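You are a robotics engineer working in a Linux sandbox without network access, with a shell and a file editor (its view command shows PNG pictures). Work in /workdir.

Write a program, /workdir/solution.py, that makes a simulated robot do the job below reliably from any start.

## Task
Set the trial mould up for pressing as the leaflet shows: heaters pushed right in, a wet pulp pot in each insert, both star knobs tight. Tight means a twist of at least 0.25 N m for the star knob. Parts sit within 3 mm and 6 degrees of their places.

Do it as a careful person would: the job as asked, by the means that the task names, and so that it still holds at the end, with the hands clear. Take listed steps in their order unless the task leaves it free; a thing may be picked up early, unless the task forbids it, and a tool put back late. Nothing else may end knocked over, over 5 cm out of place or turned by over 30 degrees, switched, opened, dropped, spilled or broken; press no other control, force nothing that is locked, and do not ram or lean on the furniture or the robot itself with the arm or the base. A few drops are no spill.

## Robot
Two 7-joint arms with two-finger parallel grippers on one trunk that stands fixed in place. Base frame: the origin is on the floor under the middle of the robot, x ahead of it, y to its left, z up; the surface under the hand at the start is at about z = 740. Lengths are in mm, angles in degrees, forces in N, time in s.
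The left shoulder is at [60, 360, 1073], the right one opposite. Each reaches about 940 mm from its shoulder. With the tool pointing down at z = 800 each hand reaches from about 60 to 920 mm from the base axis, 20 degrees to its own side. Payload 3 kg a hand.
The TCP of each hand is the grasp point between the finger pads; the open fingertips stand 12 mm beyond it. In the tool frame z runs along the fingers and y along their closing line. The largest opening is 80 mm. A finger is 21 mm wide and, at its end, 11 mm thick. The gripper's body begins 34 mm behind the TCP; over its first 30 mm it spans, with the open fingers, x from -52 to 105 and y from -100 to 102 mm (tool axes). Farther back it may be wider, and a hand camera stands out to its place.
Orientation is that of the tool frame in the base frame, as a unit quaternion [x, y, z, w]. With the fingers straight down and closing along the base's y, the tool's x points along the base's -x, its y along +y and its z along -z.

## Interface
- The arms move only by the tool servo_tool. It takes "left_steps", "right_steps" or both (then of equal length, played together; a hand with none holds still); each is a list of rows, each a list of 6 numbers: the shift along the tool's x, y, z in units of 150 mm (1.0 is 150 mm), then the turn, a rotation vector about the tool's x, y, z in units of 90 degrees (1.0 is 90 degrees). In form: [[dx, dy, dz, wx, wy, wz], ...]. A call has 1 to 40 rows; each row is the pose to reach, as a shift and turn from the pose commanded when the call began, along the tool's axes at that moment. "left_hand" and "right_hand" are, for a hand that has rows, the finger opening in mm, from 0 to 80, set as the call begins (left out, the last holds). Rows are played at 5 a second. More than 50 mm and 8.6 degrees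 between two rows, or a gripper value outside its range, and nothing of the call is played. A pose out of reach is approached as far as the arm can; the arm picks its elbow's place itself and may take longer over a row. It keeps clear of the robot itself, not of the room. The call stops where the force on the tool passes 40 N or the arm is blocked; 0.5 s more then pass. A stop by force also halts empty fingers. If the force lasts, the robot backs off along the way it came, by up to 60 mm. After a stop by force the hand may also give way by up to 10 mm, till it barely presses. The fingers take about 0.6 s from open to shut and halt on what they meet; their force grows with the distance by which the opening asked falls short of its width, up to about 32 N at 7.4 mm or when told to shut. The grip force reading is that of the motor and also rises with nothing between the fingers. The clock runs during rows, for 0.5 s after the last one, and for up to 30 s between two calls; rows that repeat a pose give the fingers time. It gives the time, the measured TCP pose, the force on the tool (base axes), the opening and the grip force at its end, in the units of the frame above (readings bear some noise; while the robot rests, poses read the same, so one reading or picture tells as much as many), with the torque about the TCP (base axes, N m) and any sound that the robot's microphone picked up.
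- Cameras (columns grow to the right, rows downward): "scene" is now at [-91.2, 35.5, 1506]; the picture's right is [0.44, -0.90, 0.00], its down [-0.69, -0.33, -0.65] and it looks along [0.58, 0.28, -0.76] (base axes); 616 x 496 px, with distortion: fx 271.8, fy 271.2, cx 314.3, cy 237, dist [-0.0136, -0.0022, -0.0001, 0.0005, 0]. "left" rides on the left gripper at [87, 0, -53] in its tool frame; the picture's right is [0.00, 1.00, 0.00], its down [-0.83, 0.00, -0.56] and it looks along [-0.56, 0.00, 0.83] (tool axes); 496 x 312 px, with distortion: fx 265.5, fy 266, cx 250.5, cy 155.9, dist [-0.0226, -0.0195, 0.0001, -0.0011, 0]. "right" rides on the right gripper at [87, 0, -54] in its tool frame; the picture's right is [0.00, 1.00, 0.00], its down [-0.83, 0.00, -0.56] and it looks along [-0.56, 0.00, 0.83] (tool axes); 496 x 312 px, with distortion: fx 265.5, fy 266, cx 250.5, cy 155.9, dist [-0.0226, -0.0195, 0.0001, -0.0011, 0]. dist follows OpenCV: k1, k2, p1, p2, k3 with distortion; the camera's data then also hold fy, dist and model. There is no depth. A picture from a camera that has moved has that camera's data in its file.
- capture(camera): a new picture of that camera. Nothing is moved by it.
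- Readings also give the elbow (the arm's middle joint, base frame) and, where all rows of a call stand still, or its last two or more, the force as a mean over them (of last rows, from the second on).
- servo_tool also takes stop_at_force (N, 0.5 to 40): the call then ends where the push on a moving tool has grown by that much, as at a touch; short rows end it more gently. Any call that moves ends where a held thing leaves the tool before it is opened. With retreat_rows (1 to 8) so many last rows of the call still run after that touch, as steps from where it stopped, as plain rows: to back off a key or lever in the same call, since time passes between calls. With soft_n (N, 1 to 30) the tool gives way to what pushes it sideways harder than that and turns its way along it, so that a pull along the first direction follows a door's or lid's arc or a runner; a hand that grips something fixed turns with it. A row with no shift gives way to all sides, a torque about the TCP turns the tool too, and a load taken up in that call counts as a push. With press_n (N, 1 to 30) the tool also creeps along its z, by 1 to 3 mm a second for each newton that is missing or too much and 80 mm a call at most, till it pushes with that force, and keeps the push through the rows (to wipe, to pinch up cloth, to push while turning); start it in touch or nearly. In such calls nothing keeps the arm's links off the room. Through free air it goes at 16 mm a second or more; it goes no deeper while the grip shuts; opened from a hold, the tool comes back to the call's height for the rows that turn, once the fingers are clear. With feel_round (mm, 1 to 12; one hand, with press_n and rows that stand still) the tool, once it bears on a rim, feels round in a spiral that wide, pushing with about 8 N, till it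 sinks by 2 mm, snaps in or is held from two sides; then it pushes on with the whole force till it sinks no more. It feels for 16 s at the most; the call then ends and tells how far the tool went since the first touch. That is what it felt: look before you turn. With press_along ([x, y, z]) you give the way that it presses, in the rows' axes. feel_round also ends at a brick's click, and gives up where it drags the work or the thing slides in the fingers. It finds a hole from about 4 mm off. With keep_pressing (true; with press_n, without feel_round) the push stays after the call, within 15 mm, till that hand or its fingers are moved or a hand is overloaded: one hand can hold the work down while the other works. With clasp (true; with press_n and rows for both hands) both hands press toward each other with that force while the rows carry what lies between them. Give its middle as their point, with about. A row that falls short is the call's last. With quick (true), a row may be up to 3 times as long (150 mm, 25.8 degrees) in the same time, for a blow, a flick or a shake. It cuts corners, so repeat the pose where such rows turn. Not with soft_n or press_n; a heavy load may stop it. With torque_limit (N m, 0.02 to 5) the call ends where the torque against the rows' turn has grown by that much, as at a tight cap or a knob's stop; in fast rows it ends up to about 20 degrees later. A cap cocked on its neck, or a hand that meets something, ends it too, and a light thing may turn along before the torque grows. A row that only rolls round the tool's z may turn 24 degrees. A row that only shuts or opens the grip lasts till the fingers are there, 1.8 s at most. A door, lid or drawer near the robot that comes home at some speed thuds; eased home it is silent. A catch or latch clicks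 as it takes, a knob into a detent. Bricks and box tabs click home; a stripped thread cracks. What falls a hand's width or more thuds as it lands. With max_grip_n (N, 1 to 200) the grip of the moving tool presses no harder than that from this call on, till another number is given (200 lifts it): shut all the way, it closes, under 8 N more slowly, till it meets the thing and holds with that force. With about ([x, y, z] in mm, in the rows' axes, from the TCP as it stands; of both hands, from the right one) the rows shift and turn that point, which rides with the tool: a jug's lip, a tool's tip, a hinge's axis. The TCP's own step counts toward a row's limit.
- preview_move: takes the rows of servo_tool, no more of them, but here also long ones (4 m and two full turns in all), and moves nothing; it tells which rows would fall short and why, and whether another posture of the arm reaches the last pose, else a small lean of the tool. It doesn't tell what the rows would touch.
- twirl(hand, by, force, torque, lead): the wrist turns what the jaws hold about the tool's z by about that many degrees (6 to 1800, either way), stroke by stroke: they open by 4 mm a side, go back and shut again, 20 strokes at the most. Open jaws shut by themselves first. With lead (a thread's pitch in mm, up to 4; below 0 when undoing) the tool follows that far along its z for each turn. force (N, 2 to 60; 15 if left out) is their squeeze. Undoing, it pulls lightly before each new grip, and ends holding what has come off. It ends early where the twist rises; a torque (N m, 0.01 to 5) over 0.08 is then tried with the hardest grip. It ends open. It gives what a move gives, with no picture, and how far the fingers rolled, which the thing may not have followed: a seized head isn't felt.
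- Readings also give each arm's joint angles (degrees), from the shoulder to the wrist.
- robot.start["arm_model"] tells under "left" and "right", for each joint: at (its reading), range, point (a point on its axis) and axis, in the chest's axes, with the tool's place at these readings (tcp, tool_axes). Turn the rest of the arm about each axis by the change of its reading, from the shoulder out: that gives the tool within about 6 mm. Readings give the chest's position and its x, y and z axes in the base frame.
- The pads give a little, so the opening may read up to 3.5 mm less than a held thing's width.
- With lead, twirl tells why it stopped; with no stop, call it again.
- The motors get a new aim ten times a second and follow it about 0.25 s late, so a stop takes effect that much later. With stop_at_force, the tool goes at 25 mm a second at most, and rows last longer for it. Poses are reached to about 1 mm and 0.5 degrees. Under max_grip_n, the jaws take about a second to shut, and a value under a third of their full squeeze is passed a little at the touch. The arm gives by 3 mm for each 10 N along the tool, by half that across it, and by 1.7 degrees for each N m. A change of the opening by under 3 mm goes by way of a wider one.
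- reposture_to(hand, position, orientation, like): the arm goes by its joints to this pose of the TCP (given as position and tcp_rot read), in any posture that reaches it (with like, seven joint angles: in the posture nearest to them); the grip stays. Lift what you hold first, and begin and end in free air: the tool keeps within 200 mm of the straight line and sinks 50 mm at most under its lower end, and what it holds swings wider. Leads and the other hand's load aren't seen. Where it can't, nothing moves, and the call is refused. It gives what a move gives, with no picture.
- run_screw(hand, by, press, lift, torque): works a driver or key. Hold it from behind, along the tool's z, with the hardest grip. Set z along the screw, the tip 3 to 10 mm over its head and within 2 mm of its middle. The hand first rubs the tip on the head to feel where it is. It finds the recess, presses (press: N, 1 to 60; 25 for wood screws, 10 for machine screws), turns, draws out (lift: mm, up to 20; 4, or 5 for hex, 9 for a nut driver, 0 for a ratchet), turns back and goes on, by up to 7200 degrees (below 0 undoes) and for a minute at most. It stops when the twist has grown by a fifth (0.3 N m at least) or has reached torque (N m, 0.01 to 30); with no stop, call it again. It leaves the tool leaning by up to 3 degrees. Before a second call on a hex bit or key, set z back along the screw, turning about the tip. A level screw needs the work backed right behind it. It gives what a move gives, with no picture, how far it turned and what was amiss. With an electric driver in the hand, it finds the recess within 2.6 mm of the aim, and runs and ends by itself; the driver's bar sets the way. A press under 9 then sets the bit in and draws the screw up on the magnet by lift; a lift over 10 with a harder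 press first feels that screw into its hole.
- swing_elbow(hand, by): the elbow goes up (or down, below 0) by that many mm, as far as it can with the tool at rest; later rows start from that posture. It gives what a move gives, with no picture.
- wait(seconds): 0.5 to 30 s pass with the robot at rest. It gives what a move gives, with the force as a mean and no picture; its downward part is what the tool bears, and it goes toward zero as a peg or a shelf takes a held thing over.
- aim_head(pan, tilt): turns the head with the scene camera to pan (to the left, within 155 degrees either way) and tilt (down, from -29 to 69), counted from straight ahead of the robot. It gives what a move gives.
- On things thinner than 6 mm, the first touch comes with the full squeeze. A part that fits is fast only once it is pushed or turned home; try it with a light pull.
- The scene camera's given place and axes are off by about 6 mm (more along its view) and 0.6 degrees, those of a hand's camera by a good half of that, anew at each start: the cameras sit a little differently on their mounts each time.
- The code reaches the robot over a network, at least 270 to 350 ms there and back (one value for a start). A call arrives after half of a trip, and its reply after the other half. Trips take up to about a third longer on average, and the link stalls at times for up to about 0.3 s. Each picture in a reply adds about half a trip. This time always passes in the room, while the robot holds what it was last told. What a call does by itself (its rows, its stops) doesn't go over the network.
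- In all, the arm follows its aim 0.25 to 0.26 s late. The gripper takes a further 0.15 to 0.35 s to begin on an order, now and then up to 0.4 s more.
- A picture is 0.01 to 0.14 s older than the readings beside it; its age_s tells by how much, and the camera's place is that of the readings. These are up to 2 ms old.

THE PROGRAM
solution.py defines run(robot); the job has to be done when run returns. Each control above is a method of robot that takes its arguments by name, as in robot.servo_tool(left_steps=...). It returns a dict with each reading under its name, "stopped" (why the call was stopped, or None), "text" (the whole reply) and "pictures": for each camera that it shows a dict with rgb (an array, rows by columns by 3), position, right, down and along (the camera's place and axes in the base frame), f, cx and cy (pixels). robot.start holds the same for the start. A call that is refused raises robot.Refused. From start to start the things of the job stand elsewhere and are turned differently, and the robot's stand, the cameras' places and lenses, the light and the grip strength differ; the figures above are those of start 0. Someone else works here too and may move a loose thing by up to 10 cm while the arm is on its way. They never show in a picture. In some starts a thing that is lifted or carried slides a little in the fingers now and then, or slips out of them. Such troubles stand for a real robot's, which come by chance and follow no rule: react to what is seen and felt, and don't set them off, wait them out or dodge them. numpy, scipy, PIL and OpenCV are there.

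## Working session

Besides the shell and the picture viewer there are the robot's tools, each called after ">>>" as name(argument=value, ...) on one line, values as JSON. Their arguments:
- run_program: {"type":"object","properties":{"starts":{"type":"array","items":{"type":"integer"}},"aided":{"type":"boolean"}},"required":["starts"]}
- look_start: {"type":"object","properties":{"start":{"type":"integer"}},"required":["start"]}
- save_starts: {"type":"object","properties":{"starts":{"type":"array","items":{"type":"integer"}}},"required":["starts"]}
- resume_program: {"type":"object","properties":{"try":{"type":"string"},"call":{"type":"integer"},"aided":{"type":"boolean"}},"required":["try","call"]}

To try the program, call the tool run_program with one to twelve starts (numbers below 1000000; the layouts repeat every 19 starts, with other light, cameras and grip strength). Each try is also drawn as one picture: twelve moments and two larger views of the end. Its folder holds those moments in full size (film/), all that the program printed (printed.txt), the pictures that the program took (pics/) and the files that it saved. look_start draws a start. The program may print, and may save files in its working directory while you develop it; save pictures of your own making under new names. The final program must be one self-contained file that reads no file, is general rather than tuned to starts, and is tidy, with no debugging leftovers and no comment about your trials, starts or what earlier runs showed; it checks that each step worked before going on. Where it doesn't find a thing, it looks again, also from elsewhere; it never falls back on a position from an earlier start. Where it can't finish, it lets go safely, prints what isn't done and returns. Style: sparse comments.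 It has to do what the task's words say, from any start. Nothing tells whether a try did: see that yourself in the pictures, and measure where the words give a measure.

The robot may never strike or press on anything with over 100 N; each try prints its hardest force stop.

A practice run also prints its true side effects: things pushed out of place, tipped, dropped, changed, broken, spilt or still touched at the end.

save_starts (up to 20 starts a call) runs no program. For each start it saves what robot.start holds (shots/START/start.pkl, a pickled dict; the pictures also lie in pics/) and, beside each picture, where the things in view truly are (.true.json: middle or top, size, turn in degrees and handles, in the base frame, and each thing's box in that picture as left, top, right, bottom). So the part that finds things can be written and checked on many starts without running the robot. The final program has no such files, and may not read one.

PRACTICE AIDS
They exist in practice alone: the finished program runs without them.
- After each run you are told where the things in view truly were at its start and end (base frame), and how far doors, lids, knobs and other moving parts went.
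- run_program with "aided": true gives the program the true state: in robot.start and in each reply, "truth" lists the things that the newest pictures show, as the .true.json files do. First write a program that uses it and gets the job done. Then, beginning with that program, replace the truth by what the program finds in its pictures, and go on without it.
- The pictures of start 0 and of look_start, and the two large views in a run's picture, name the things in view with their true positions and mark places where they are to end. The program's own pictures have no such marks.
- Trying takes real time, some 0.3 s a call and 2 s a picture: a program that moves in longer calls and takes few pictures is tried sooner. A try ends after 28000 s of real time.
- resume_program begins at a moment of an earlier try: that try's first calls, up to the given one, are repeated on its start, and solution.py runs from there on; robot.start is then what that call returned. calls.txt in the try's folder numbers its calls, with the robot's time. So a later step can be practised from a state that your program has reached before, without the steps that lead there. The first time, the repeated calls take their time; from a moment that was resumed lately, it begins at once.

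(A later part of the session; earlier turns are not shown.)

```bash
cd /workdir && cat src/e_bench.py src/f_arm.py
```

```text
# ---------------------------------------------------------------- the bench

CLUTTER_HEIGHT = 30.0


def hand_boxes(opening, load=None, shut=False):
    """The hand and its load, as boxes (low corner, high corner) in the tool's frame."""
    boxes = [((-33, -102, -300), (33, 102, -34)), ((-52, -80, -300), (62, 80, -38)),
             ((62, -62, -300), (85, 62, -38)), ((85, -42, -300), (108, 42, -38)), ((-62, -75, -300), (62, 75, -100))]
    for side, (outer, front) in product((-1, 1), ((14.5, 12), (21, -4), (27, -13))):
        low, high = sorted((side * opening / 2 * (not shut), side * (opening / 2 + outer)))
        boxes.append(((-10.5, low, -40), (10.5, high, front)))
    if load is not None:
        boxes.append((load.min(0), load.max(0)))
    return np.array(boxes, float)


def box_corners(boxes):
    return np.stack([boxes[:, ends, range(3)] for ends in product((0, 1), repeat=3)], 1)


def lowest(pose, boxes):
    return pose[2] + (box_corners(boxes) @ tool_axes(*pose[3:])[2]).min()


def clearance(cloud, pose, boxes):
    near = cloud[np.linalg.norm(cloud[:, :2] - pose[:2], axis=1) < 300]
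    local = ((near - pose[:3]) @ tool_axes(*pose[3:]))[:, None]
    gaps = np.maximum(np.maximum(boxes[:, 0] - local, local - boxes[:, 1]), 0)
    return float(np.sqrt((gaps ** 2).sum(-1).min(initial=1e4)))


def passing_height(cloud, pose, boxes):
    """The lowest TCP height at which the hand passes well over everything."""
    near = cloud[np.linalg.norm(cloud[:, :2] - pose[:2], axis=1) < 300]
    local = ((near - at_height(pose, 0)) @ turn(pose[3] * EZ))[:, None]
    solids = box_corners(boxes) @ tool_axes(0, *pose[4:]).T
    low, high = solids.min(1), solids.max(1)
    under = ((local[..., :2] > low[:, :2] - 16) & (local[..., :2] < high[:, :2] + 16)).all(-1)
    return max(TABLE + 70, ((local[..., 2] - low[:, 2] + 12) * under).max(initial=0))


class Bench:
    """What is known of the table: the base, loose parts, the leaflet, clutter and free room."""

    def __init__(self):
        self.grid = Grid(vec(640, 200, TABLE), (440, 760), 4)
        self.base, self.parts, self.leaflet = None, [], None
        self.free = np.zeros(self.grid.points.shape[:2], bool)
        self.clutter = self.wall = np.empty((0, 3))

    def loose(self, kind):
        return [part for part in self.parts if part.kind is kind]

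    def left_to_fit(self, kind):
        return kind.count - sum(fitted is kind for fitted, _ in self.base.fitted)

    def beside_base(self, view):
        mask = view.clear.copy()
        for solid in [self.base.block(), *self.base.solids(1)]:
            view.paint(mask, solid)
        return mask

    def detect(self, view, kind, lying=False):
        """Loose parts of a kind in one picture."""
        if not self.left_to_fit(kind):
            return []
        found = find_heaters(view) if kind is HEATER else (find_lying if lying else find_round)(view, kind)
        mask = self.beside_base(view)
        return [part for part in found if view.sees((part.middle + kind.height / 2 * EZ)[None], mask)[0]
                and not self.in_bore(part) and self.before_leaflet(part.place)]

    def in_bore(self, part):
        x, y, _ = self.base.local(part.place + 70 * part.axis)
        return part.kind is HEATER and abs(x) < 54 and abs(y) < 132

    def before_leaflet(self, point):
        if self.leaflet is None:
            return True
        depth, side, _ = (point - self.leaflet[0]) @ turn(self.leaflet[1] * EZ)
        return depth < 0 or abs(side) > 210

    def locate_base(self, views):
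        if self.base and self.base.refit(views, (5, 3, 1.5)):
            return True
        for place, yaw in find_base(views, () if self.base and self.left_to_fit(INSERT) < INSERT.count else POCKETS):
            base = Base(place, yaw)
            if self.base:
                base.fitted, base.seats = self.base.fitted, self.base.seats
            if base.refit(views, (5, 3, 1.5)):
                self.base = base
                return True
        return False

    def gather(self, views, kind, near=None):
        """A kind's parts in the pictures; fallen ones are sought where too few stand, or none at a given place."""
        apart = max(1.6 * kind.radius, 24)
        found = distinct([part for view in views for part in self.detect(view, kind)], apart)
        enough = (len(found) >= self.left_to_fit(kind) if near is None
                  else any(norm(part.middle - near) < apart for part in found))
        if kind.body and not enough:
            fallen = distinct([part for view in views for part in self.detect(view, kind, lying=True)], apart)
            found += [part for part in fallen if all(norm(part.middle - other.middle) > apart for other in found)]
        return found[:self.left_to_fit(kind)]

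    def rebuild(self, views):
        """Takes everything in afresh from pictures of the whole table."""
        points = self.grid.points
        seen = np.array([view.sees(points) for view in views])
        tones = np.array([view.sample(view.tone, view.project(points)) for view in views])
        self.free = (seen & coloured(tones, "table")).any(0)
        self.find_leaflet((seen & coloured(tones, "pale")).any(0) & ~self.free)
        self.parts = [part for kind in (HEATER, *ROUND) for part in self.gather(views, kind)]
        if self.left_to_fit(PLATE):
            plate = find_plate(views, [self.base.block(3)])
            self.parts += [plate] * bool(plate)
        busy = np.zeros_like(self.free)
        for view in views:
            mask = view.clear.copy()
            for solid in [self.base.block(5), *self.base.solids(5), *(p.solid(5) for p in self.parts + self.base.parts())]:
                view.paint(mask, solid)
            busy |= view.sees(points, mask)
        labels, _ = ndimage.label(ndimage.binary_opening(self.free, iterations=2))
        largest = labels == np.bincount(labels[labels > 0]).argmax()
        table = np.zeros(largest.shape, np.uint8)
        cv2.fillConvexPoly(table, cv2.convexHull(cv2.findNonZero(largest.astype(np.uint8))), 1)
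        self.free &= table > 0
        busy = ndimage.binary_opening(busy & ~self.free & ndimage.binary_erosion(table, iterations=3))
        self.clutter = points[busy] + CLUTTER_HEIGHT * EZ

    def find_leaflet(self, white):
        """The leaflet stands like a tent: a long white foot with free table before and beside it."""
        sheet = Grid(vec(35, 0, 0), (25, 200), 25).points.reshape(-1, 3)
        front = segment((-8, -210, 0), (-8, 210, 0), 16)[0]
        sides = np.array([(x, y, 0) for x in (10, 30) for y in (-220, 220)], float)
        best = 1.3
        for yaw in range(-44, 45, 2):
            back = turn(yaw * EZ).T
            score = sum(weight * self.grid.total(field.astype(np.float32), offsets @ back) / len(offsets)
                        for weight, field, offsets in ((1, white, sheet), (1, self.free, front), (0.3, self.free, sides)))
            cell = np.unravel_index(score.argmax(), score.shape)
            if score[cell] > best:
                best, self.leaflet = score[cell], (self.grid.points[cell], yaw)
        DBG.log("leaflet", self.leaflet, best)  #DBG
        if self.leaflet:
            face = [(z / 2.75 - 3, y, z) for z in range(0, 271, 10) for y in range(-216, 217, 12)]
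            rear = [(193 - x, y, z) for x, y, z in face[::2]]
            self.wall = self.leaflet[0] + np.array(face + rear) @ turn(self.leaflet[1] * EZ).T

    def update(self, view, sought):
        """Takes in the loose parts of one picture; returns those of the sought part's kind."""
        mask, shown = self.beside_base(view), {}
        for kind in (HEATER, *ROUND):
            shown[kind] = self.gather([view], kind, sought.middle) if kind is sought.kind else self.detect(view, kind)
        if sought.kind in ROUND and sought.tipped:
            still = follow_outline(view, sought)
            if still.score > 0.5:
                shown[sought.kind] = [still] + [part for part in shown[sought.kind] if norm(part.middle - still.middle) > 30]
        if sought.kind is PLATE:
            plate = refine_plate([view], sought)
            plate = plate if plate.score > 0.6 else find_plate([view], [self.base.block(3)])
            shown[PLATE] = [plate] * bool(plate)
        for kind, found in shown.items():
            others = [p for p in self.loose(kind) if all(norm((p.middle - f.middle)[:2]) > 22 for f in found)]
            others.sort(key=lambda part: view.sees(part.top(), mask).mean())
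            self.parts = [p for p in self.parts if p.kind is not kind] + (found + others)[:self.left_to_fit(kind)]
        return [part for part in shown[sought.kind] if part in self.parts]

    def cloud(self, without=None, clutter=True):
        """Points on top of everything that the hand could meet."""
        return np.vstack([self.base.top(), self.wall, self.clutter[:len(self.clutter) * clutter],
                          *(part.top() for part in self.parts if part is not without)])

    def route(self, start, end, boxes, step):
        """Poses from above `start` to above `end`, low but over everything."""
        cloud, options = self.cloud(), []
        for gap in (None, 40, 110, 170) if self.leaflet else (None,):
            stops = [start, end]
            if gap:
                back = heading(self.leaflet[1])
                stops[1:1] = [shifted(pose, -back * max(0, (pose[:3] - self.leaflet[0]) @ back + gap)) for pose in stops]
            stops = np.array(stops)
            steps = np.diff(stops, axis=0)
            marks = np.r_[0, np.cumsum(np.maximum(np.linalg.norm(steps[:, :2], axis=1),
                                                  step / 7 * np.linalg.norm(steps[:, 3:], axis=1)) + 1e-3)]
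            way = np.linspace(0, marks[-1], int(marks[-1] / step) + 2)
            poses = np.column_stack([np.interp(way, marks, column) for column in stops.T])
            need = np.array([passing_height(cloud, pose, boxes) for pose in poses])
            need[[0, -1]] = np.maximum(need[[0, -1]], stops[[0, -1], 2])
            z = (need - 0.9 * np.abs(way[:, None] - way)).max(1)
            poses[:, 2] = np.minimum(np.maximum.accumulate(z), np.maximum.accumulate(z[::-1])[::-1])
            options.append((poses[:, 2].max() + 0.1 * marks[-1], len(options), poses))
            if poses[:, 2].max() < max(start[2], end[2], 905) + 1:
                break
        return min(options)[2]

    def take(self, part):
        self.parts.remove(part)
        if part.kind in ROUND or part.tipped:
            cells = np.rint((part.solid(8) - self.grid.points[0, 0])[:, 1::-1] / self.grid.step).astype(np.int32)
            self.free = cv2.fillConvexPoly(self.free.astype(np.uint8), cv2.convexHull(cells), 1) > 0

    def is_free(self, points):
        cells = np.rint((points - self.grid.points[0, 0])[:, :2] / self.grid.step).astype(int)
        return self.free[tuple(np.clip(cells, 0, np.array(self.free.shape) - 1).T)].all()

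    def free_spots(self, radius, near):
        """Places on open table away from the base and its heater lanes, the nearest first."""
        points = self.grid.points[::4, ::4]
        room = ndimage.distance_transform_edt(self.free)[::4, ::4] * self.grid.step
        x, y, _ = np.moveaxis(np.abs(self.base.local(points) + 55 * EX), -1, 0)
        spots = points[(room > radius + 26) & ((x > 150 + radius) | (y > 170 + radius))]
        for part in self.parts:
            gaps = np.linalg.norm(spots[:, None, :2] - part.top()[:, :2], axis=2).min(1, initial=np.inf)
            spots = spots[gaps > radius + 36]
        return spots[np.argsort(np.linalg.norm(spots - near, axis=1))]


# ---------------------------------------------------------------- arms

class Setback(Exception):
    """A step went wrong in a way that a fresh look and another try may mend."""


@dataclass(eq=False)
class Grasp:
    """A way to hold a part: the tool's pose, and the lean and roll at which the part then is as in its seat."""
    part: Part
    pose: np.ndarray
    level: float
    bank: float = 0.0
    slack = 3.0

    @property
    def by_edge(self):
        return abs(self.bank) > 45

    @property
    def width(self):
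        return 11.0 if self.by_edge else 2 * self.part.kind.radius

    @property
    def opening(self):
        return 28.0 if self.by_edge else self.part.kind.opening

    @property
    def offset(self):
        """The part's place in the tool's frame; the fingers centre it."""
        x, y, z = (self.part.place - self.pose[:3]) @ tool_axes(*self.pose[3:])
        return vec(x, 5 * np.sign(self.bank), 29.5) if self.by_edge else vec(x, y * (self.bank != 0), z)

    @property
    def solid(self):
        return (self.carried(self.pose).solid() - self.pose[:3]) @ tool_axes(*self.pose[3:])

    @property
    def approach(self):
        return shifted(self.pose, -(70 if self.part.kind is PLATE else 48) * tool_axes(*self.pose[3:])[:, 2])

    @property
    def brink(self):
        """From here on the hand feels its way."""
        return 0.8 * self.approach + 0.2 * self.pose

    @property
    def upright_lean(self):
        """The lean at which the part can be left upright on the table (or on its side, if upside down), or None."""
        wanted = self.level - np.copysign(90, self.level) * self.part.upside_down
        lean = float(np.clip(wanted, -56, 28))
        return lean if abs(lean - wanted) < (3 if self.part.kind is SENSOR else 13) else None

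    def resembles(self, pose):
        change = self.pose - pose
        return norm(change[:3]) < 12 and abs(wrap(change[3], 180)) < 25 and norm(change[4:]) < 6

    def placing(self, place, *angles):
        """The tool's pose that puts the part's place there."""
        return np.r_[place - tool_axes(*angles) @ self.offset, angles]

    def carried(self, pose):
        """The part with the tool at a pose."""
        twist = self.part.yaw - self.pose[3] if self.part.kind not in ROUND else 0.0
        tilt = vec(self.level - pose[4], pose[5] - self.bank) * np.cos(np.radians(twist))
        return Part(self.part.kind, pose[:3] + tool_axes(*pose[3:]) @ self.offset, pose[3] + twist, *tilt)

    def roll_over(self, pose):
        """From a pose with the tilted plate's punches on the table: the pose in which the hand is past it
        after drawing it upright, and the plate on its punches."""
        tilted = self.carried(pose)
        plate = replace(tilted, roll=0.0)
        plate.place = tilted.place + (tilted.axes - plate.axes) @ vec(0, -PUNCH_TIP, -PUNCH_DEPTH)
        return shifted(pose, 56 * plate.axes[:, 1] - 3 * EZ), plate


class SkewGrasp(Grasp):
    """A hold on a fallen part at any angle to its axis, good only for taking it into the open."""
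    upright_lean = None

    @property
    def width(self):
        return min(2 * self.part.kind.radius, self.part.kind.height)

    @property
    def opening(self):
        kind = self.part.kind
        return 2 * np.hypot(kind.radius, kind.body[0]) + 14

    @property
    def slack(self):
        return self.opening - self.width

    @property
    def offset(self):
        return (self.part.place - self.pose[:3]) @ tool_axes(*self.pose[3:])

    def carried(self, pose):
        return replace(self.part, place=pose[:3] + tool_axes(*pose[3:]) @ self.offset,
                       yaw=self.part.yaw + pose[3] - self.pose[3])


class Arm:
    """One arm, with the pose last commanded; its yaw isn't wrapped."""

    def __init__(self, robot, name):
        self.robot, self.name = robot, name
        self.side = 1 if name == "left" else -1
        self.shoulder = vec(60, 360 * self.side, 1073)
        self.reply = robot.start
        self.mount, self.tint = NOMINAL_MOUNT, np.zeros(3)
        self.load = None
        self.adopt_reading()

    def reading(self, key):
        return self.reply[f"{self.name}_{key}"]

    @property
    def measured(self):
        return vec(*self.reading("position")), Rotation.from_quat(self.reading("tcp_rot")).as_matrix()

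    @property
    def position(self):
        return self.pose[:3]

    @property
    def axes(self):
        return tool_axes(*self.pose[3:])

    @property
    def width(self):
        return self.reading("gripper_width")

    def adopt_reading(self):
        position, axes = self.measured
        self.pose = np.r_[position, tool_angles(axes)]
        wrist = bearing(position - self.shoulder) + self.side * self.reading("joint angles")[6]
        self.pose[3] = wrist + wrap(self.pose[3] - wrist)
        self.anchored = False

    def spare_reach(self, point, *angles):
        fingers = tool_axes(*angles)[:, 2] if angles else -EZ
        flange = point - 210 * fingers - self.shoulder
        outward = flange - (flange @ fingers) * fingers
        return 700 - norm(flange - 88 * outward / norm(outward))

    def middle_yaw(self, point):
        """The yaw in the middle of the wrist's roll."""
        return bearing(point[:3] - self.shoulder) - 45 * self.side

    def unwound(self, pose):
        middle = self.middle_yaw(pose)
        return np.r_[pose[:3], middle + wrap(pose[3] - middle), pose[4:]]

    def strain(self, pose):
        """A cost that grows toward the limits of the arm's reach and its wrist's roll, and near the trunk."""
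        spare, roll = self.spare_reach(pose[:3], *pose[3:]), abs(pose[3] - self.middle_yaw(pose)) + norm(pose[4:]) / 2
        if not 0 < spare < 545 or roll > 154:
            return np.inf
        flange_x = pose[0] - 210 * tool_axes(*pose[3:])[0, 2]
        return (max(0, 40 - spare, spare - 490) + max(0, roll - 120) + max(0, 240 - flange_x)) / 4

    def rows(self, poses):
        back = self.axes.T
        return [[*(back @ (pose[:3] - self.position) / 150), *(rotvec(back @ tool_axes(*pose[3:])) / 90)] for pose in poses]

    def took(self, reply, pose):
        """Notes a move's reply; returns why the move didn't end at its pose, or None."""
        self.reply, self.pose = reply, np.array(pose)
        DBG.move(self)  #DBG
        position, axes = self.measured
        short = norm(position - self.position) > 9 or norm(rotvec(axes @ self.axes.T)) > 5
        self.anchored &= norm(position - self.position) < 4.5
        if reply["stopped"] or short or "out of reach" in reply["text"]:
            self.adopt_reading()
        self.check_load()
        return reply["stopped"] or ("it fell short" if short else None)

    def play(self, poses, opening=None, **options):
        """Plays poses as rows and returns why they were stopped, or None."""
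        if opening is not None and abs(opening - self.width) > 2:
            options[f"{self.name}_hand"] = float(opening)
        while len(poses):
            # A row's turn counts from the call's first pose, so a call stays under half a turn.
            count = next((i for i, pose in enumerate(poses) if i == 40 or norm((pose - self.pose)[3:]) > 165), len(poses))
            batch, poses = poses[:count], poses[count:]
            reply = self.robot.servo_tool(**{f"{self.name}_steps": self.rows(batch)}, **options)
            stopped = self.took(reply, batch[-1])
            options.pop(f"{self.name}_hand", None)
            if "press_n" in options or "soft_n" in options:
                self.adopt_reading()
            if stopped:
                return stopped
        return None

    def check_load(self):
        if self.load and (self.width < self.load.width - 9 or "left the tool" in self.reply["text"]):
            kind, self.load = self.load.part.kind, None
            raise Setback(f"the {kind.name} slipped from the fingers")

    def move(self, poses, opening=None):
        stopped = self.play(poses, opening)
        if stopped:
            raise Setback(f"the {self.name} arm stopped: {stopped}")

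    def line(self, goal, step=45.0, eased=True, start=None):
        """Poses along a straight line to a pose or a point."""
        start = self.pose if start is None else start
        way = np.r_[goal, start[len(goal):]] - start
        count = max(1, int(np.ceil(max(norm(way[:3]) / step, norm(way[3:]) / 7.2) * (1.5 if eased else 1))))
        share = np.arange(1, count + 1)[:, None] / count
        return list(start + way * (share * share * (3 - 2 * share) if eased else share))

    def glide(self, goal, step=20.0):
        self.move(self.line(goal, step))

    def rise(self, z):
        if z > self.pose[2]:
            self.glide(at_height(self.pose, z), 30)

    def touch(self, goal, force, slow=0.0):
        """Goes toward a point, the last `slow` mm of the way slowly; True if the hand met something."""
        start, way = self.pose, goal[:3] - self.position
        brake = shifted(start, way * max(0, 1 - slow / norm(way)))
        rows = self.line(brake, 4.5, False) * (slow < norm(way)) + self.line(goal[:3], 1.6, False, brake) * (slow > 0)
        stopped = self.play(rows, stop_at_force=force)
        if stopped and "as was asked" in stopped:
            self.pose = shifted(start, way * ((self.position - start[:3]) @ way) / (way @ way))
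        return bool(stopped)

    def set_fingers(self, opening, **options):
        self.play([self.pose] * 3, opening, **options)

    def grip(self, grasp):
        """Shuts the fingers on a part; False, with them open again, if it isn't between them."""
        self.play([self.pose] * 4, 0, max_grip_n=8 if grasp.part.kind is POT else 200)
        if -7 < self.width - grasp.width < grasp.slack:
            self.load = replace(grasp, pose=np.r_[self.best_position(), self.pose[3:]])
            return True
        self.set_fingers(grasp.opening)
        return False

    def release(self):
        grasp, self.load = self.load, None
        self.set_fingers(min(grasp.opening, max(66, self.width + 12)))

    def anchor(self):
        """Makes the commanded pose exactly known again; high up, also brings a drifted elbow back."""
        joints, outward = vec(*self.reading("joint angles")), bearing(self.position - self.shoulder)
        if self.pose[2] > 885 and abs(joints[2]) > 20:
            upright = vec(-self.side * outward, joints[1] * np.cos(np.radians(joints[2])), 0, joints[3], 0, joints[5],
                          self.side * (self.pose[3] - outward))
            joints += (upright - joints) * min(1, 40 / abs(joints[2]))
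        elif self.anchored:
            return
        try:
            reply = self.robot.reposture_to(hand=self.name, position=self.position.tolist(), like=joints.tolist(),
                                            orientation=Rotation.from_matrix(self.axes).as_quat().tolist())
        except self.robot.Refused:
            return
        self.anchored = True
        self.took(reply, self.pose)

    def best_position(self):
        """Both the reading and the aim tell where the tool is."""
        error = self.measured[0] - self.position
        return self.position + error * (0.7 if self.anchored and norm(error) < 4 else 1.0)

    def look(self):
        picture = self.robot.capture(camera=self.name)
        DBG.picture(self, picture)  #DBG
        axes = turn((0.7 if self.anchored else 1.0) * rotvec(self.measured[1] @ self.axes.T)) @ self.axes
        view = View(picture["pictures"][self.name], self.best_position(), axes, self.width, self.mount)
        view.set_tint(self.tint)
        return view
```

```bash
cd /workdir && sed -n 1,290p src/g_job.py
```

```text
# ---------------------------------------------------------------- handling

# The right camera's x, y, z, the lean and the opening; the left one goes 600 mm beside it.
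SURVEY = ((350, -250, 1070, -34, 80), (470, -250, 1070, -24, 20), (580, -250, 1100, -14, 80),
          (580, 50, 1100, -14, 20), (470, 50, 1070, -24, 80), (350, 50, 1070, -34, 20))
SURVEY_SHIFTS = vec(0, 0, 0), vec(-20, 90, 0), vec(-10, -90, 0)
PARKED = {"left": vec(392, 650, 980, 0, 0, 0), "right": vec(400, -500, 980, 0, 0, 0)}
PAD = np.array([((-9, 0, PAD_BACK), (9, 0, PAD_TIP))])
DETOUR = 60.0


def edge_grasps(plate):
    """Ways to pinch the upper edge of a tipped plate over its middle punch, which turns it parallel to the pads."""
    for sign, skew in product((1, -1), (0, 25)):
        axes = plate.axes @ tool_axes(90 - 90 * sign, 0, sign * (skew - 90))
        pose = np.r_[plate.place + plate.axes @ vec(0, 24, -5) - (5 - skew / 7) * axes[:, 2], tool_angles(axes)]
        yield skew, Grasp(plate, pose, 0, -90 * sign)


def skew_grasps(part):
    target = part.place + part.kind.body[0] * part.axis
    for yaw, lean in product(range(0, 360, 20), (0, -25, 24)):
        grasp = SkewGrasp(part, np.r_[target, yaw, lean, 0], 90)
        grasp.pose[2] += max(0, TABLE + 1.5 - lowest(grasp.pose, hand_boxes(grasp.opening)))
        if lowest(grasp.pose, PAD) < target[2] - 2:
            yield 2 * DETOUR + abs(lean) / 10, grasp


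def grasps(part):
    """Ways to take a part, each with a cost of its own."""
    kind = part.kind
    if kind is PLATE and part.tipped:
        yield from edge_grasps(part)
        return
    if kind is PLATE:
        ways = product((0, 180), (0,), (0, -18, 18), (0, -15, 15, -30, 30))
    elif kind is HEATER:
        ways = product((0, 180), (0, 12, 24, -15, -30), (0, -12, 12, -22, 22), (0,))
    elif part.upside_down:
        ways = product(range(0, 360, 20), (130, -156), (0,), (10,))
    elif part.tipped:
        yield from skew_grasps(part)
        ways = [(90 - 90 * sign, lean + sign * part.pitch, 0, kind.height - 6) for sign in (1, -1) for lean in (-50, -25, 0, 24)]
    else:
        ways = product(range(0, 360, 10), (0, 12, 24, -15, -30, -45), (0,), (kind.grip, kind.grip + 7))
    for twist, level, roll, along in ways:
        axes, target = part.axes @ tool_axes(twist, level, roll), part.place + along * part.axis
        if kind is PLATE:
            target += (kind.grip + abs(roll) / 4) * part.axes[:, 2]
        pose = np.r_[target - kind.grip * axes[:, 2] * (kind is HEATER), tool_angles(axes)]
        pose[2] += max(0, TABLE + 1.5 - lowest(pose, hand_boxes(kind.opening)))
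        if lowest(pose, PAD) > target[2] - 2:
            continue
        grasp = Grasp(part, pose, level, roll * (kind is PLATE))
        if kind is PLATE:
            yield abs(along), grasp
        elif kind is HEATER:
            yield abs(level) + 1.5 * abs(roll), grasp
        elif part.tipped:
            yield DETOUR * (grasp.upright_lean is None) + abs(level) / 10, grasp
        else:
            yield abs(level) + 10 * (along - kind.grip), grasp


class Handler:
    """Looks over the bench, and takes parts up and puts them down."""

    def __init__(self, robot):
        self.robot, self.bench = robot, Bench()
        self.arms = Arm(robot, "left"), Arm(robot, "right")
        self.calibrated, self.surveys, self.failed_grasps = False, 0, []

    @property
    def base(self):
        return self.bench.base

    def travel(self, arm, pose, opening=None):
        """Up, across over everything, and down to a pose."""
        arm.anchor()
        pose = arm.unwound(pose)
        boxes = hand_boxes(max(arm.width, opening or 0), arm.load and arm.load.solid, shut=True)
        route = self.bench.route(arm.pose, pose, boxes, 18 if arm.load else 26)
        arm.move(arm.line(route[0], 25) + list(route[1:]) + arm.line(pose, 28, start=route[-1]), opening)

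    def park(self, arm):
        if norm(arm.pose - PARKED[arm.name]) > 20:
            self.travel(arm, PARKED[arm.name])
        arm.anchored = False  # Every stop of the other arm resets this one's commanded pose too.

    def engage(self, arm):
        for other in self.arms:
            if other is not arm:
                self.park(other)
        return arm

    def handier_arm(self, point):
        return self.engage(min(self.arms, key=lambda arm: abs(arm.spare_reach(point) - 300)))

    def survey(self):
        """Takes in the whole table, each time from other places."""
        for arm in self.arms:
            if self.base:
                self.park(arm)
            arm.anchor()
        views, shift = {arm: [] for arm in self.arms}, SURVEY_SHIFTS[self.surveys % len(SURVEY_SHIFTS)]
        self.surveys += 1
        for x, y, z, lean, opening in SURVEY:
            right = np.r_[vec(x, y, z) + shift - tool_axes(0, lean) @ NOMINAL_MOUNT[0], 0, lean, 0]
            goals = shifted(right, 600 * EY), right
            paths = [arm.line(goal) for arm, goal in zip(self.arms, goals)]
            count = max(4, *map(len, paths)) + 2
            rows = {f"{arm.name}_steps": arm.rows((path + path[-1:] * count)[:count]) for arm, path in zip(self.arms, paths)}
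            reply = self.robot.servo_tool(left_hand=opening, right_hand=opening, **rows)
            for arm, goal in zip(self.arms, goals):
                arm.took(reply, goal)
                views[arm].append(arm.look())
        if not self.calibrated:
            self.calibrate(views)
        views = sum(views.values(), [])
        if not self.bench.locate_base(views):
            raise Setback("the mould's base isn't seen")
        self.bench.rebuild(views)
        DBG.bench(self.bench)  #DBG

    def calibrate(self, views):
        mounts = {arm: calibrate(views[arm]) for arm in self.arms}
        if not all(mounts.values()):
            raise Setback("the fingers aren't seen clearly")
        for arm, mount in mounts.items():
            for view in views[arm]:
                view.place(mount)
            arm.mount, arm.tint = mount, table_tint(views[arm])
            for view in views[arm]:
                view.set_tint(arm.tint)
        self.calibrated = True

    def work_yaw(self, arm, kind):
        return self.base.yaw - 90 * arm.side * (kind is not HEATER)

    def seating(self, arm, grasp):
        """The tool's pose with the part in its next seat, or None if this hold allows none."""
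        kind = grasp.part.kind
        place, yaw = self.base.point(*self.base.next_seat(kind)), self.work_yaw(arm, kind)
        if grasp.level == grasp.bank == 0 and not (kind is HEATER and abs(wrap(grasp.part.yaw - grasp.pose[3])) > 90):
            pose = arm.unwound(grasp.placing(place, yaw, 0, 0))
            return pose if arm.strain(pose) < 8 else None
        if kind is not SENSOR or not -70 < grasp.level < 45:
            return None
        cloud, boxes = self.bench.cloud(grasp.part), hand_boxes(kind.opening)
        poses = [arm.unwound(grasp.placing(place, yaw + twist, grasp.level, 0)) for twist in range(0, 360, 15)]
        rooms = [(min(clearance(cloud, shifted(pose, 10 * EZ), boxes), 14) - arm.strain(pose), pose)
                 for pose in poses if arm.strain(pose) < 4]
        room, pose = max(rooms, key=lambda option: option[0], default=(0, None))
        return pose if room > 9 else None

    def best_grasp(self, parts, settled=False):
        """Cost, arm and grasp of the best way to take one of the parts; a settled hand would rather stay."""
        best = np.inf, None, None
        for part in parts:
            cloud = self.bench.cloud(part, clutter=part.kind in ROUND)
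            for cost, grasp in sorted(grasps(part), key=lambda option: option[0]):
                if cost > best[0]:
                    break
                room, above = (clearance(cloud, pose, hand_boxes(grasp.opening)) for pose in (grasp.pose, grasp.brink))
                cost += 30 * max(0, 7 - room) + 3 * max(0, 14 - room) + 40 * sum(map(grasp.resembles, self.failed_grasps))
                for arm in self.arms if above > 6 else ():
                    held = replace(grasp, pose=arm.unwound(grasp.pose))
                    change = held.approach - arm.pose
                    total = (cost + max(arm.strain(held.pose), arm.strain(held.approach)) + norm(change[:3]) / 150
                             + abs(held.pose[3] - self.work_yaw(arm, part.kind)) / 30 + settled * min(norm(change), 25))
                    if total < best[0]:
                        total += DETOUR * (self.seating(arm, held) is None)
                    if total < best[0]:
                        best = total, arm, held
        return best

    def sight(self, arm, part):
        """The part as a look from close by shows it, or one from higher up."""
        close = arm.pose
        for lift in (0, 110):
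            arm.rise(close[2] + lift)
            view = arm.look()
            shown = self.bench.update(view, part)
            if shown:
                break
        else:
            raise Setback(f"the {part.kind.name} isn't where it was")
        seen = min(shown, key=lambda other: norm(other.middle - part.middle))
        if part.kind in ROUND and not seen.tipped:
            from_the_side = part.kind.body and arm.pose[4] > 18
            seen.place = (follow_outline(view, seen) if from_the_side else refine_round([view], seen)).place
        if lift and norm(seen.middle - part.middle) < 8:
            arm.glide(close)
        DBG.log("sight", part.kind.name, seen.place, seen.place - part.place, round(seen.score, 2), np.array([seen.yaw, seen.pitch, seen.roll]))  #DBG
        seen.pitch, seen.roll = (angle * (abs(angle) > 1.5) for angle in (seen.pitch, seen.roll))
        return seen

    def pick(self, parts):
        """Takes up one of the parts; returns the arm that holds it."""
        settled = False
        for _ in range(12):
            cost, arm, grasp = self.best_grasp(parts, settled)
            if not grasp:
                raise Setback(f"the {parts[0].kind.name} is out of reach")
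            DBG.log("grasp", arm.name, grasp.part.kind.name, grasp.pose, grasp.level, round(cost))  #DBG
            change = grasp.approach - arm.pose
            if not settled or norm(change[:3]) > 12 or norm(change[3:]) > 8:
                self.travel(self.engage(arm), grasp.approach, grasp.opening)
                parts, settled = [self.sight(arm, grasp.part)], True
                continue
            arm.move(arm.line(grasp.brink, 10), grasp.opening)
            arm.touch(grasp.pose, 6)
            if norm(arm.position - grasp.pose[:3]) < 6.5 and arm.grip(grasp):
                self.bench.take(grasp.part)
                arm.look()  #DBG
                return arm
            DBG.setback("grasp failed")  #DBG
            self.failed_grasps.append(grasp.pose)
            arm.glide(grasp.approach)
            settled = False
        raise Setback(f"the {parts[0].kind.name} can't be taken up")

    def resting_place(self, arm):
        """A pose for putting the held part on free table, from where it is best taken up again; and the part there."""
        grasp, options = arm.load, []
        tilt = grasp.pose[4] if grasp.upright_lean is None else grasp.upright_lean, np.clip(grasp.bank, -43, 43)
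        cloud, boxes = self.bench.cloud(), hand_boxes(grasp.opening, grasp.solid)
        near = at_height(0.7 * self.base.centre + 0.3 * arm.position, TABLE)
        for spot, twist in product(self.bench.free_spots(grasp.part.kind.radius, near)[::5], (0, 45, -45, 90, -90, 135, -135, 180)):
            part = grasp.carried(np.r_[spot, arm.pose[3] + twist, tilt]).on_table()
            pose = arm.unwound(grasp.placing(part.place, arm.pose[3] + twist, *tilt))
            if arm.strain(pose) > 3 or not self.bench.is_free(part.top()):
                continue
            over, part = grasp.roll_over(pose) if grasp.by_edge else (pose, part)
            if all(arm.strain(p) < 3 and clearance(cloud, p, boxes) > 12 for p in (pose, over)):
                pitch = np.clip(part.pitch, -90, 90) * part.tipped
                part = replace(part, pitch=pitch, roll=0.0).on_table()
                options.append((self.best_grasp([part])[0], len(options), pose, part))
                if options[-1][0] < 25 + DETOUR * part.tipped or len(options) == 60:
                    break
        if not options:
            raise Setback("there is no free room on the table")
        return min(options)[2:]

    def set_down(self, arm):
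        pose, part = self.resting_place(arm)
        DBG.log("set down", part.kind.name, pose, part.place, part.yaw, part.pitch)  #DBG
        self.travel(arm, shifted(pose, 18 * EZ))
        arm.touch(shifted(pose, -6 * EZ), 3, slow=12)
        if arm.load.by_edge:
            # Pressed onto the table so that it doesn't slide, the plate rolls upright in a light pinch.
            past, arm.load = arm.load.roll_over(arm.pose)[0], None
            arm.glide(shifted(arm.pose, -6 * EZ))
            arm.look()  #DBG
            arm.play(arm.line(at_height((arm.pose + past) / 2, arm.pose[2]), 3, False), 0, max_grip_n=2)
            arm.look()  #DBG
            for _ in range(2):
                arm.play(arm.line(past, 3, False), 18)
            arm.look()  #DBG
        else:
            arm.release()
        self.bench.parts.append(part)
        arm.glide(arm.position - 36 * arm.axes[:, 2] + 12 * EZ)
        return part

    def fetch(self, parts):
        """Takes up a part in a hold that allows seating it, by way of the table if need be."""
        for _ in range(4):
            arm = self.pick(parts)
            if self.seating(arm, arm.load) is not None:
                return arm
            parts = [self.set_down(arm)]
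        raise Setback(f"the {parts[0].kind.name} can't be brought to its seat")


# ---------------------------------------------------------------- the job

LANE_START = -142.0
LEAD_IN = {SENSOR: 20, INSERT: 21, POT: 35, SLEEVE: 64, PLATE: 36, KNOB: 18}
TOLERANCE = 3.0
VIEWPOINTS = (0, 0), (25, 25), (-15, -30)
# Yaw and lean with which a heater's tip tries its bore; it may sit askew in the fingers.
POKES = sorted(((1.5 * i, 1.6 * (k + i % 2 / 2)) for i in range(-2, 3) for k in range(-5, 6)),
               key=lambda poke: np.hypot(1.9 * poke[0], poke[1] - 0.2))[:22]


class Job(Handler):
    def view_base(self, arm, kind, y, shift=(0, 0)):
        x, y, z = (-75, y / 2, 895) if kind is HEATER else (0, y + 35 * arm.side, 915)
        yaw = self.work_yaw(arm, kind)
```

```bash
cd /workdir && sed -n 290,540p src/g_job.py
```

```text
        yaw = self.work_yaw(arm, kind)
        self.travel(arm, np.r_[self.base.point(x, y, z) + turn(yaw * EZ) @ vec(*shift, 0), yaw, 0, 0], 80)
        return arm.look()

    def inspect(self, arm, kind, seat):
        """Looks at the base afresh, if need be from several places, and tells how far a part is from its seat."""
        found, off = False, np.inf
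        self.base.fitted.append((kind, seat))
        try:
            for shift in VIEWPOINTS:
                view = self.view_base(arm, kind, seat[1], shift)
                found |= self.bench.locate_base([view])
                off = min(off, misplacement(view, self.base.parts()[-1]))
                if found and off < TOLERANCE:
                    break
        finally:
            self.base.fitted.pop()
        if not found:
            raise Setback("the mould's base isn't seen")
        return off

    def present(self, kind, parts=None):
        """Fetches a part and looks at the base from over its seat; returns the arm and its pose with the part home."""
        parts = parts or self.bench.loose(kind)
        if not parts:
            raise Setback(f"no {kind.name} is seen")
        arm = self.fetch(parts)
        self.travel(arm, np.r_[at_height(self.seating(arm, arm.load), 900), self.work_yaw(arm, kind), 0, 0])
        arm.anchor()
        if kind is not PLATE:
            view = arm.look()
            view.paint(view.clear, arm.load.carried(arm.pose).solid(3))
            self.base.refit([view])
        home = self.seating(arm, arm.load)
        if home is None:
            raise Setback(f"the {kind.name} can't be brought to its seat")
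        if kind is not HEATER:
            if arm.load.level:
                self.travel(arm, shifted(home, 70 * EZ))
            arm.glide(shifted(home, LEAD_IN[kind] * EZ))
        return arm, home

    def clear_lane(self, y):
        """Moves parts out of the way to a bore, all but one heater, which it returns."""
        boxes = hand_boxes(HEATER.opening, corners((-82, -9, -6), (13, 9, 13)))
        lane = [np.r_[self.base.point(x, y, 767), self.base.yaw, 0, 0] for x in np.linspace(LANE_START, -110, 4)]
        for _ in range(6):
            blocking = [part for part in self.bench.parts if min(clearance(part.top(), pose, boxes) for pose in lane) < 10]
            others = [part for part in blocking if part.kind is not HEATER]
            if not others and len(blocking) < 2:
                return blocking
            self.set_down(self.pick((others or blocking)[:1]))
        raise Setback("the way to the heater bores isn't clear")

    def sweep_lane(self, y):
        """Eases a holder that juts into the way to a bore aside, with the shut fingertips."""
        x, across, _ = (self.base.local(self.bench.clutter) - y * EY).T
        jutting = across[(x > LANE_START - 14) & (x < -88) & (abs(across) < 25)]
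        DBG.log("jutting", len(jutting))  #DBG
        if len(jutting) < 6:
            return False
        side = np.sign(jutting.mean())
        edge = max((side * jutting).min(), -6)
        arm = self.handier_arm(self.base.point(LANE_START, y, TABLE))
        for x in np.linspace(-100, LANE_START, 3):
            start, end = (self.base.point(x, y + side * offset, TABLE + 15) for offset in (edge - 24, 18))
            self.travel(arm, np.r_[start + 30 * EZ, self.base.yaw, 0, 0], 0)
            if not arm.touch(start, 4):
                arm.touch(end, 12)
                arm.glide(start)
        self.survey()
        return True

    def fit_heater(self, seat):
        x, y, z = seat
        in_lane = self.clear_lane(y)
        if self.sweep_lane(y):
            in_lane = self.clear_lane(y)
        arm, home = self.present(HEATER, in_lane)

        def at(head, yaw=0.0, lean=0.0):
            return arm.load.placing(self.base.point(head, y, z), home[3] + yaw, lean, 0)

        def depth():
            return self.base.local(arm.load.carried(arm.pose).place)[0]

        self.travel(arm, shifted(at(LANE_START), 35 * EZ))
        if arm.touch(at(LANE_START), 5):
            raise Setback("the heater met something before the base")
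        for poke in POKES:
            arm.glide(at(LANE_START + 3, *poke), 5)
            if not arm.touch(at(-120, *poke), 5, slow=16) or depth() > -126:
                break
            arm.glide(arm.position - 6 * heading(self.base.yaw), 6)
        else:
            raise Setback("the heater doesn't find its bore")
        DBG.log("poke", POKES.index(poke), poke)  #DBG
        arm.touch(at(-76, *poke), 14)
        if depth() < -100:
            arm.touch(at(LANE_START, *poke), 20)
            raise Setback("the heater sticks in its bore")
        behind = self.behind_heater(seat, x - depth())
        arm.release()
        arm.glide(behind, 15)
        arm.set_fingers(0)
        self.push_heater(arm, seat)
        return arm

    def behind_heater(self, seat, out):
        return np.r_[self.base.point(*seat + vec(-32 - out, 0, 9)), self.base.yaw, 0, 0]

    def push_heater(self, arm, seat, out=None):
        """Pushes a heater home with the shut fingertips, going behind it first if told how far it is out."""
        if out is not None:
            self.travel(arm, shifted(self.behind_heater(seat, out), 35 * EZ), 0)
            if arm.touch(self.behind_heater(seat, out), 5):
                raise Setback("the fingers met something behind the heater")
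        arm.touch(self.behind_heater(seat, -17), 18, slow=14)
        arm.glide(arm.position - 14 * heading(self.base.yaw), 10)
        arm.rise(815)

    def fit_upright(self, kind):
        arm, home = self.present(kind)
        if kind is POT:
            if not arm.touch(shifted(home, -2 * EZ), 3, slow=18) or arm.pose[2] > home[2] + 14:
                raise Setback("the pot doesn't go into its insert")
        else:
            force = 12 if kind is PLATE else 8
            arm.touch(shifted(home, -7 * EZ), force, slow=11)
            for search in ({}, {"feel_round": 5}, {"feel_round": 8}):
                if arm.pose[2] > home[2] + 3.5:
                    arm.play([arm.pose] * 4, press_n=10, press_along=(-EZ @ arm.axes).tolist(), **search)
                    arm.touch(at_height(arm.pose, min(home[2], arm.pose[2]) - 7), force, slow=11)
            if arm.pose[2] > home[2] + 4.5:
                raise Setback(f"the {kind.name} doesn't go home")
        arm.release()
        arm.rise(890)
        return arm

    def fit_knob(self):
        arm, home = self.present(KNOB)
        if not arm.touch(home, 4, slow=16):
            raise Setback("the star knob doesn't meet its post")
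        arm.load = None
        self.tighten(arm)
        return arm

    def tighten(self, arm, seat=None):
        """Screws down the knob that is in the fingers, or the one that is on a given post."""
        if seat is not None:
            home = np.r_[self.base.point(*seat) + KNOB.grip * EZ, self.work_yaw(arm, KNOB), 0, 0]
            self.travel(arm, shifted(home, 40 * EZ), KNOB.opening)
            arm.touch(shifted(home, 3 * EZ), 4)
        tight = False
        for _ in range(7):
            reply = self.robot.twirl(hand=arm.name, by=900, force=15, torque=0.4, lead=1.25)
            arm.took(reply, arm.pose)
            arm.adopt_reading()
            tight = "rose to the torque" in (reply["stopped"] or "")
            if tight or arm.width < KNOB.radius:
                break
        arm.rise(900)
        if not tight:
            raise Setback("the star knob doesn't get tight")

    def mend(self, kind, seat):
        """Finishes a part that is already on its way into its seat; returns the arm used, or None."""
        arm = self.handier_arm(self.base.point(*seat))
        off = self.inspect(arm, kind, seat)
        if kind is KNOB and off < 10:
            self.tighten(arm, seat)
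        elif kind is HEATER and off < np.inf:
            self.push_heater(arm, seat, off)
        elif off > TOLERANCE:
            return None
        return arm

    def free_hands(self):
        for arm in self.arms:
            if self.base and arm.pose[2] < 890:
                arm.rise(arm.pose[2] + 50)
            if arm.load:
                self.set_down(arm)

    def advance(self, kind, again):
        """Fits the next part of a kind and sees that it sits right."""
        if again or not self.base:
            self.free_hands()
            self.survey()
        if kind is HEATER and not again:
            self.base.put_off_lanes_near([heater.place for heater in self.bench.loose(HEATER)])
        seat = self.base.next_seat(kind)
        DBG.log("STEP", len(self.base.fitted), kind.name, seat)  #DBG
        arm = self.mend(kind, seat) if again else None
        if not arm:
            arm = self.fit_heater(seat) if kind is HEATER else self.fit_knob() if kind is KNOB else self.fit_upright(kind)
        if self.inspect(arm, kind, seat) > TOLERANCE:
            raise Setback(f"the {kind.name} isn't seen in its seat")
        self.base.fitted.append((kind, seat))

    def review(self, again):
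        """Sees that the heaters and the sensor are still home."""
        if again:
            self.free_hands()
        arm = self.handier_arm(self.base.point(0, 0, BASE_TOP))
        view = self.view_base(arm, HEATER, (0, -60, 60)[again % 3])
        self.base.refit([view])
        for (kind, seat), part in zip(self.base.fitted, self.base.parts()):
            off = misplacement(view, part) if kind in (HEATER, SENSOR) else 0
            if off > TOLERANCE:
                if kind is HEATER and off < np.inf:
                    self.push_heater(arm, seat, off)
                raise Setback(f"a {kind.name} isn't seen in its seat any more")

    def leave(self, again):
        if again < 3:
            self.free_hands()
        for arm in self.arms if self.base else ():
            self.park(arm)

    def persist(self, step, *arguments):
        """Tries a step several times; returns what still went wrong, or None."""
        for again in range(6):
            try:
                return step(*arguments, again)
            except (Setback, self.robot.Refused) as setback:
                trouble = setback
                DBG.setback(setback)  #DBG
        return trouble


def run(robot):
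    job = Job(robot)
    steps = [kind for kind in SEATS for _ in range(kind.count)]
    for done, kind in enumerate(steps):
        trouble = job.persist(job.advance, kind)
        if trouble:
            print(f"Stopped, as {trouble}. Not fitted: {', '.join(kind.name for kind in steps[done:])}.")
            break
    else:
        trouble = job.persist(job.review)
        print(f"Not sure of the result: {trouble}." if trouble else "The mould is set up for pressing.")
    trouble = job.persist(job.leave)
    if trouble:
        print(f"The hands aren't parked: {trouble}.")
```

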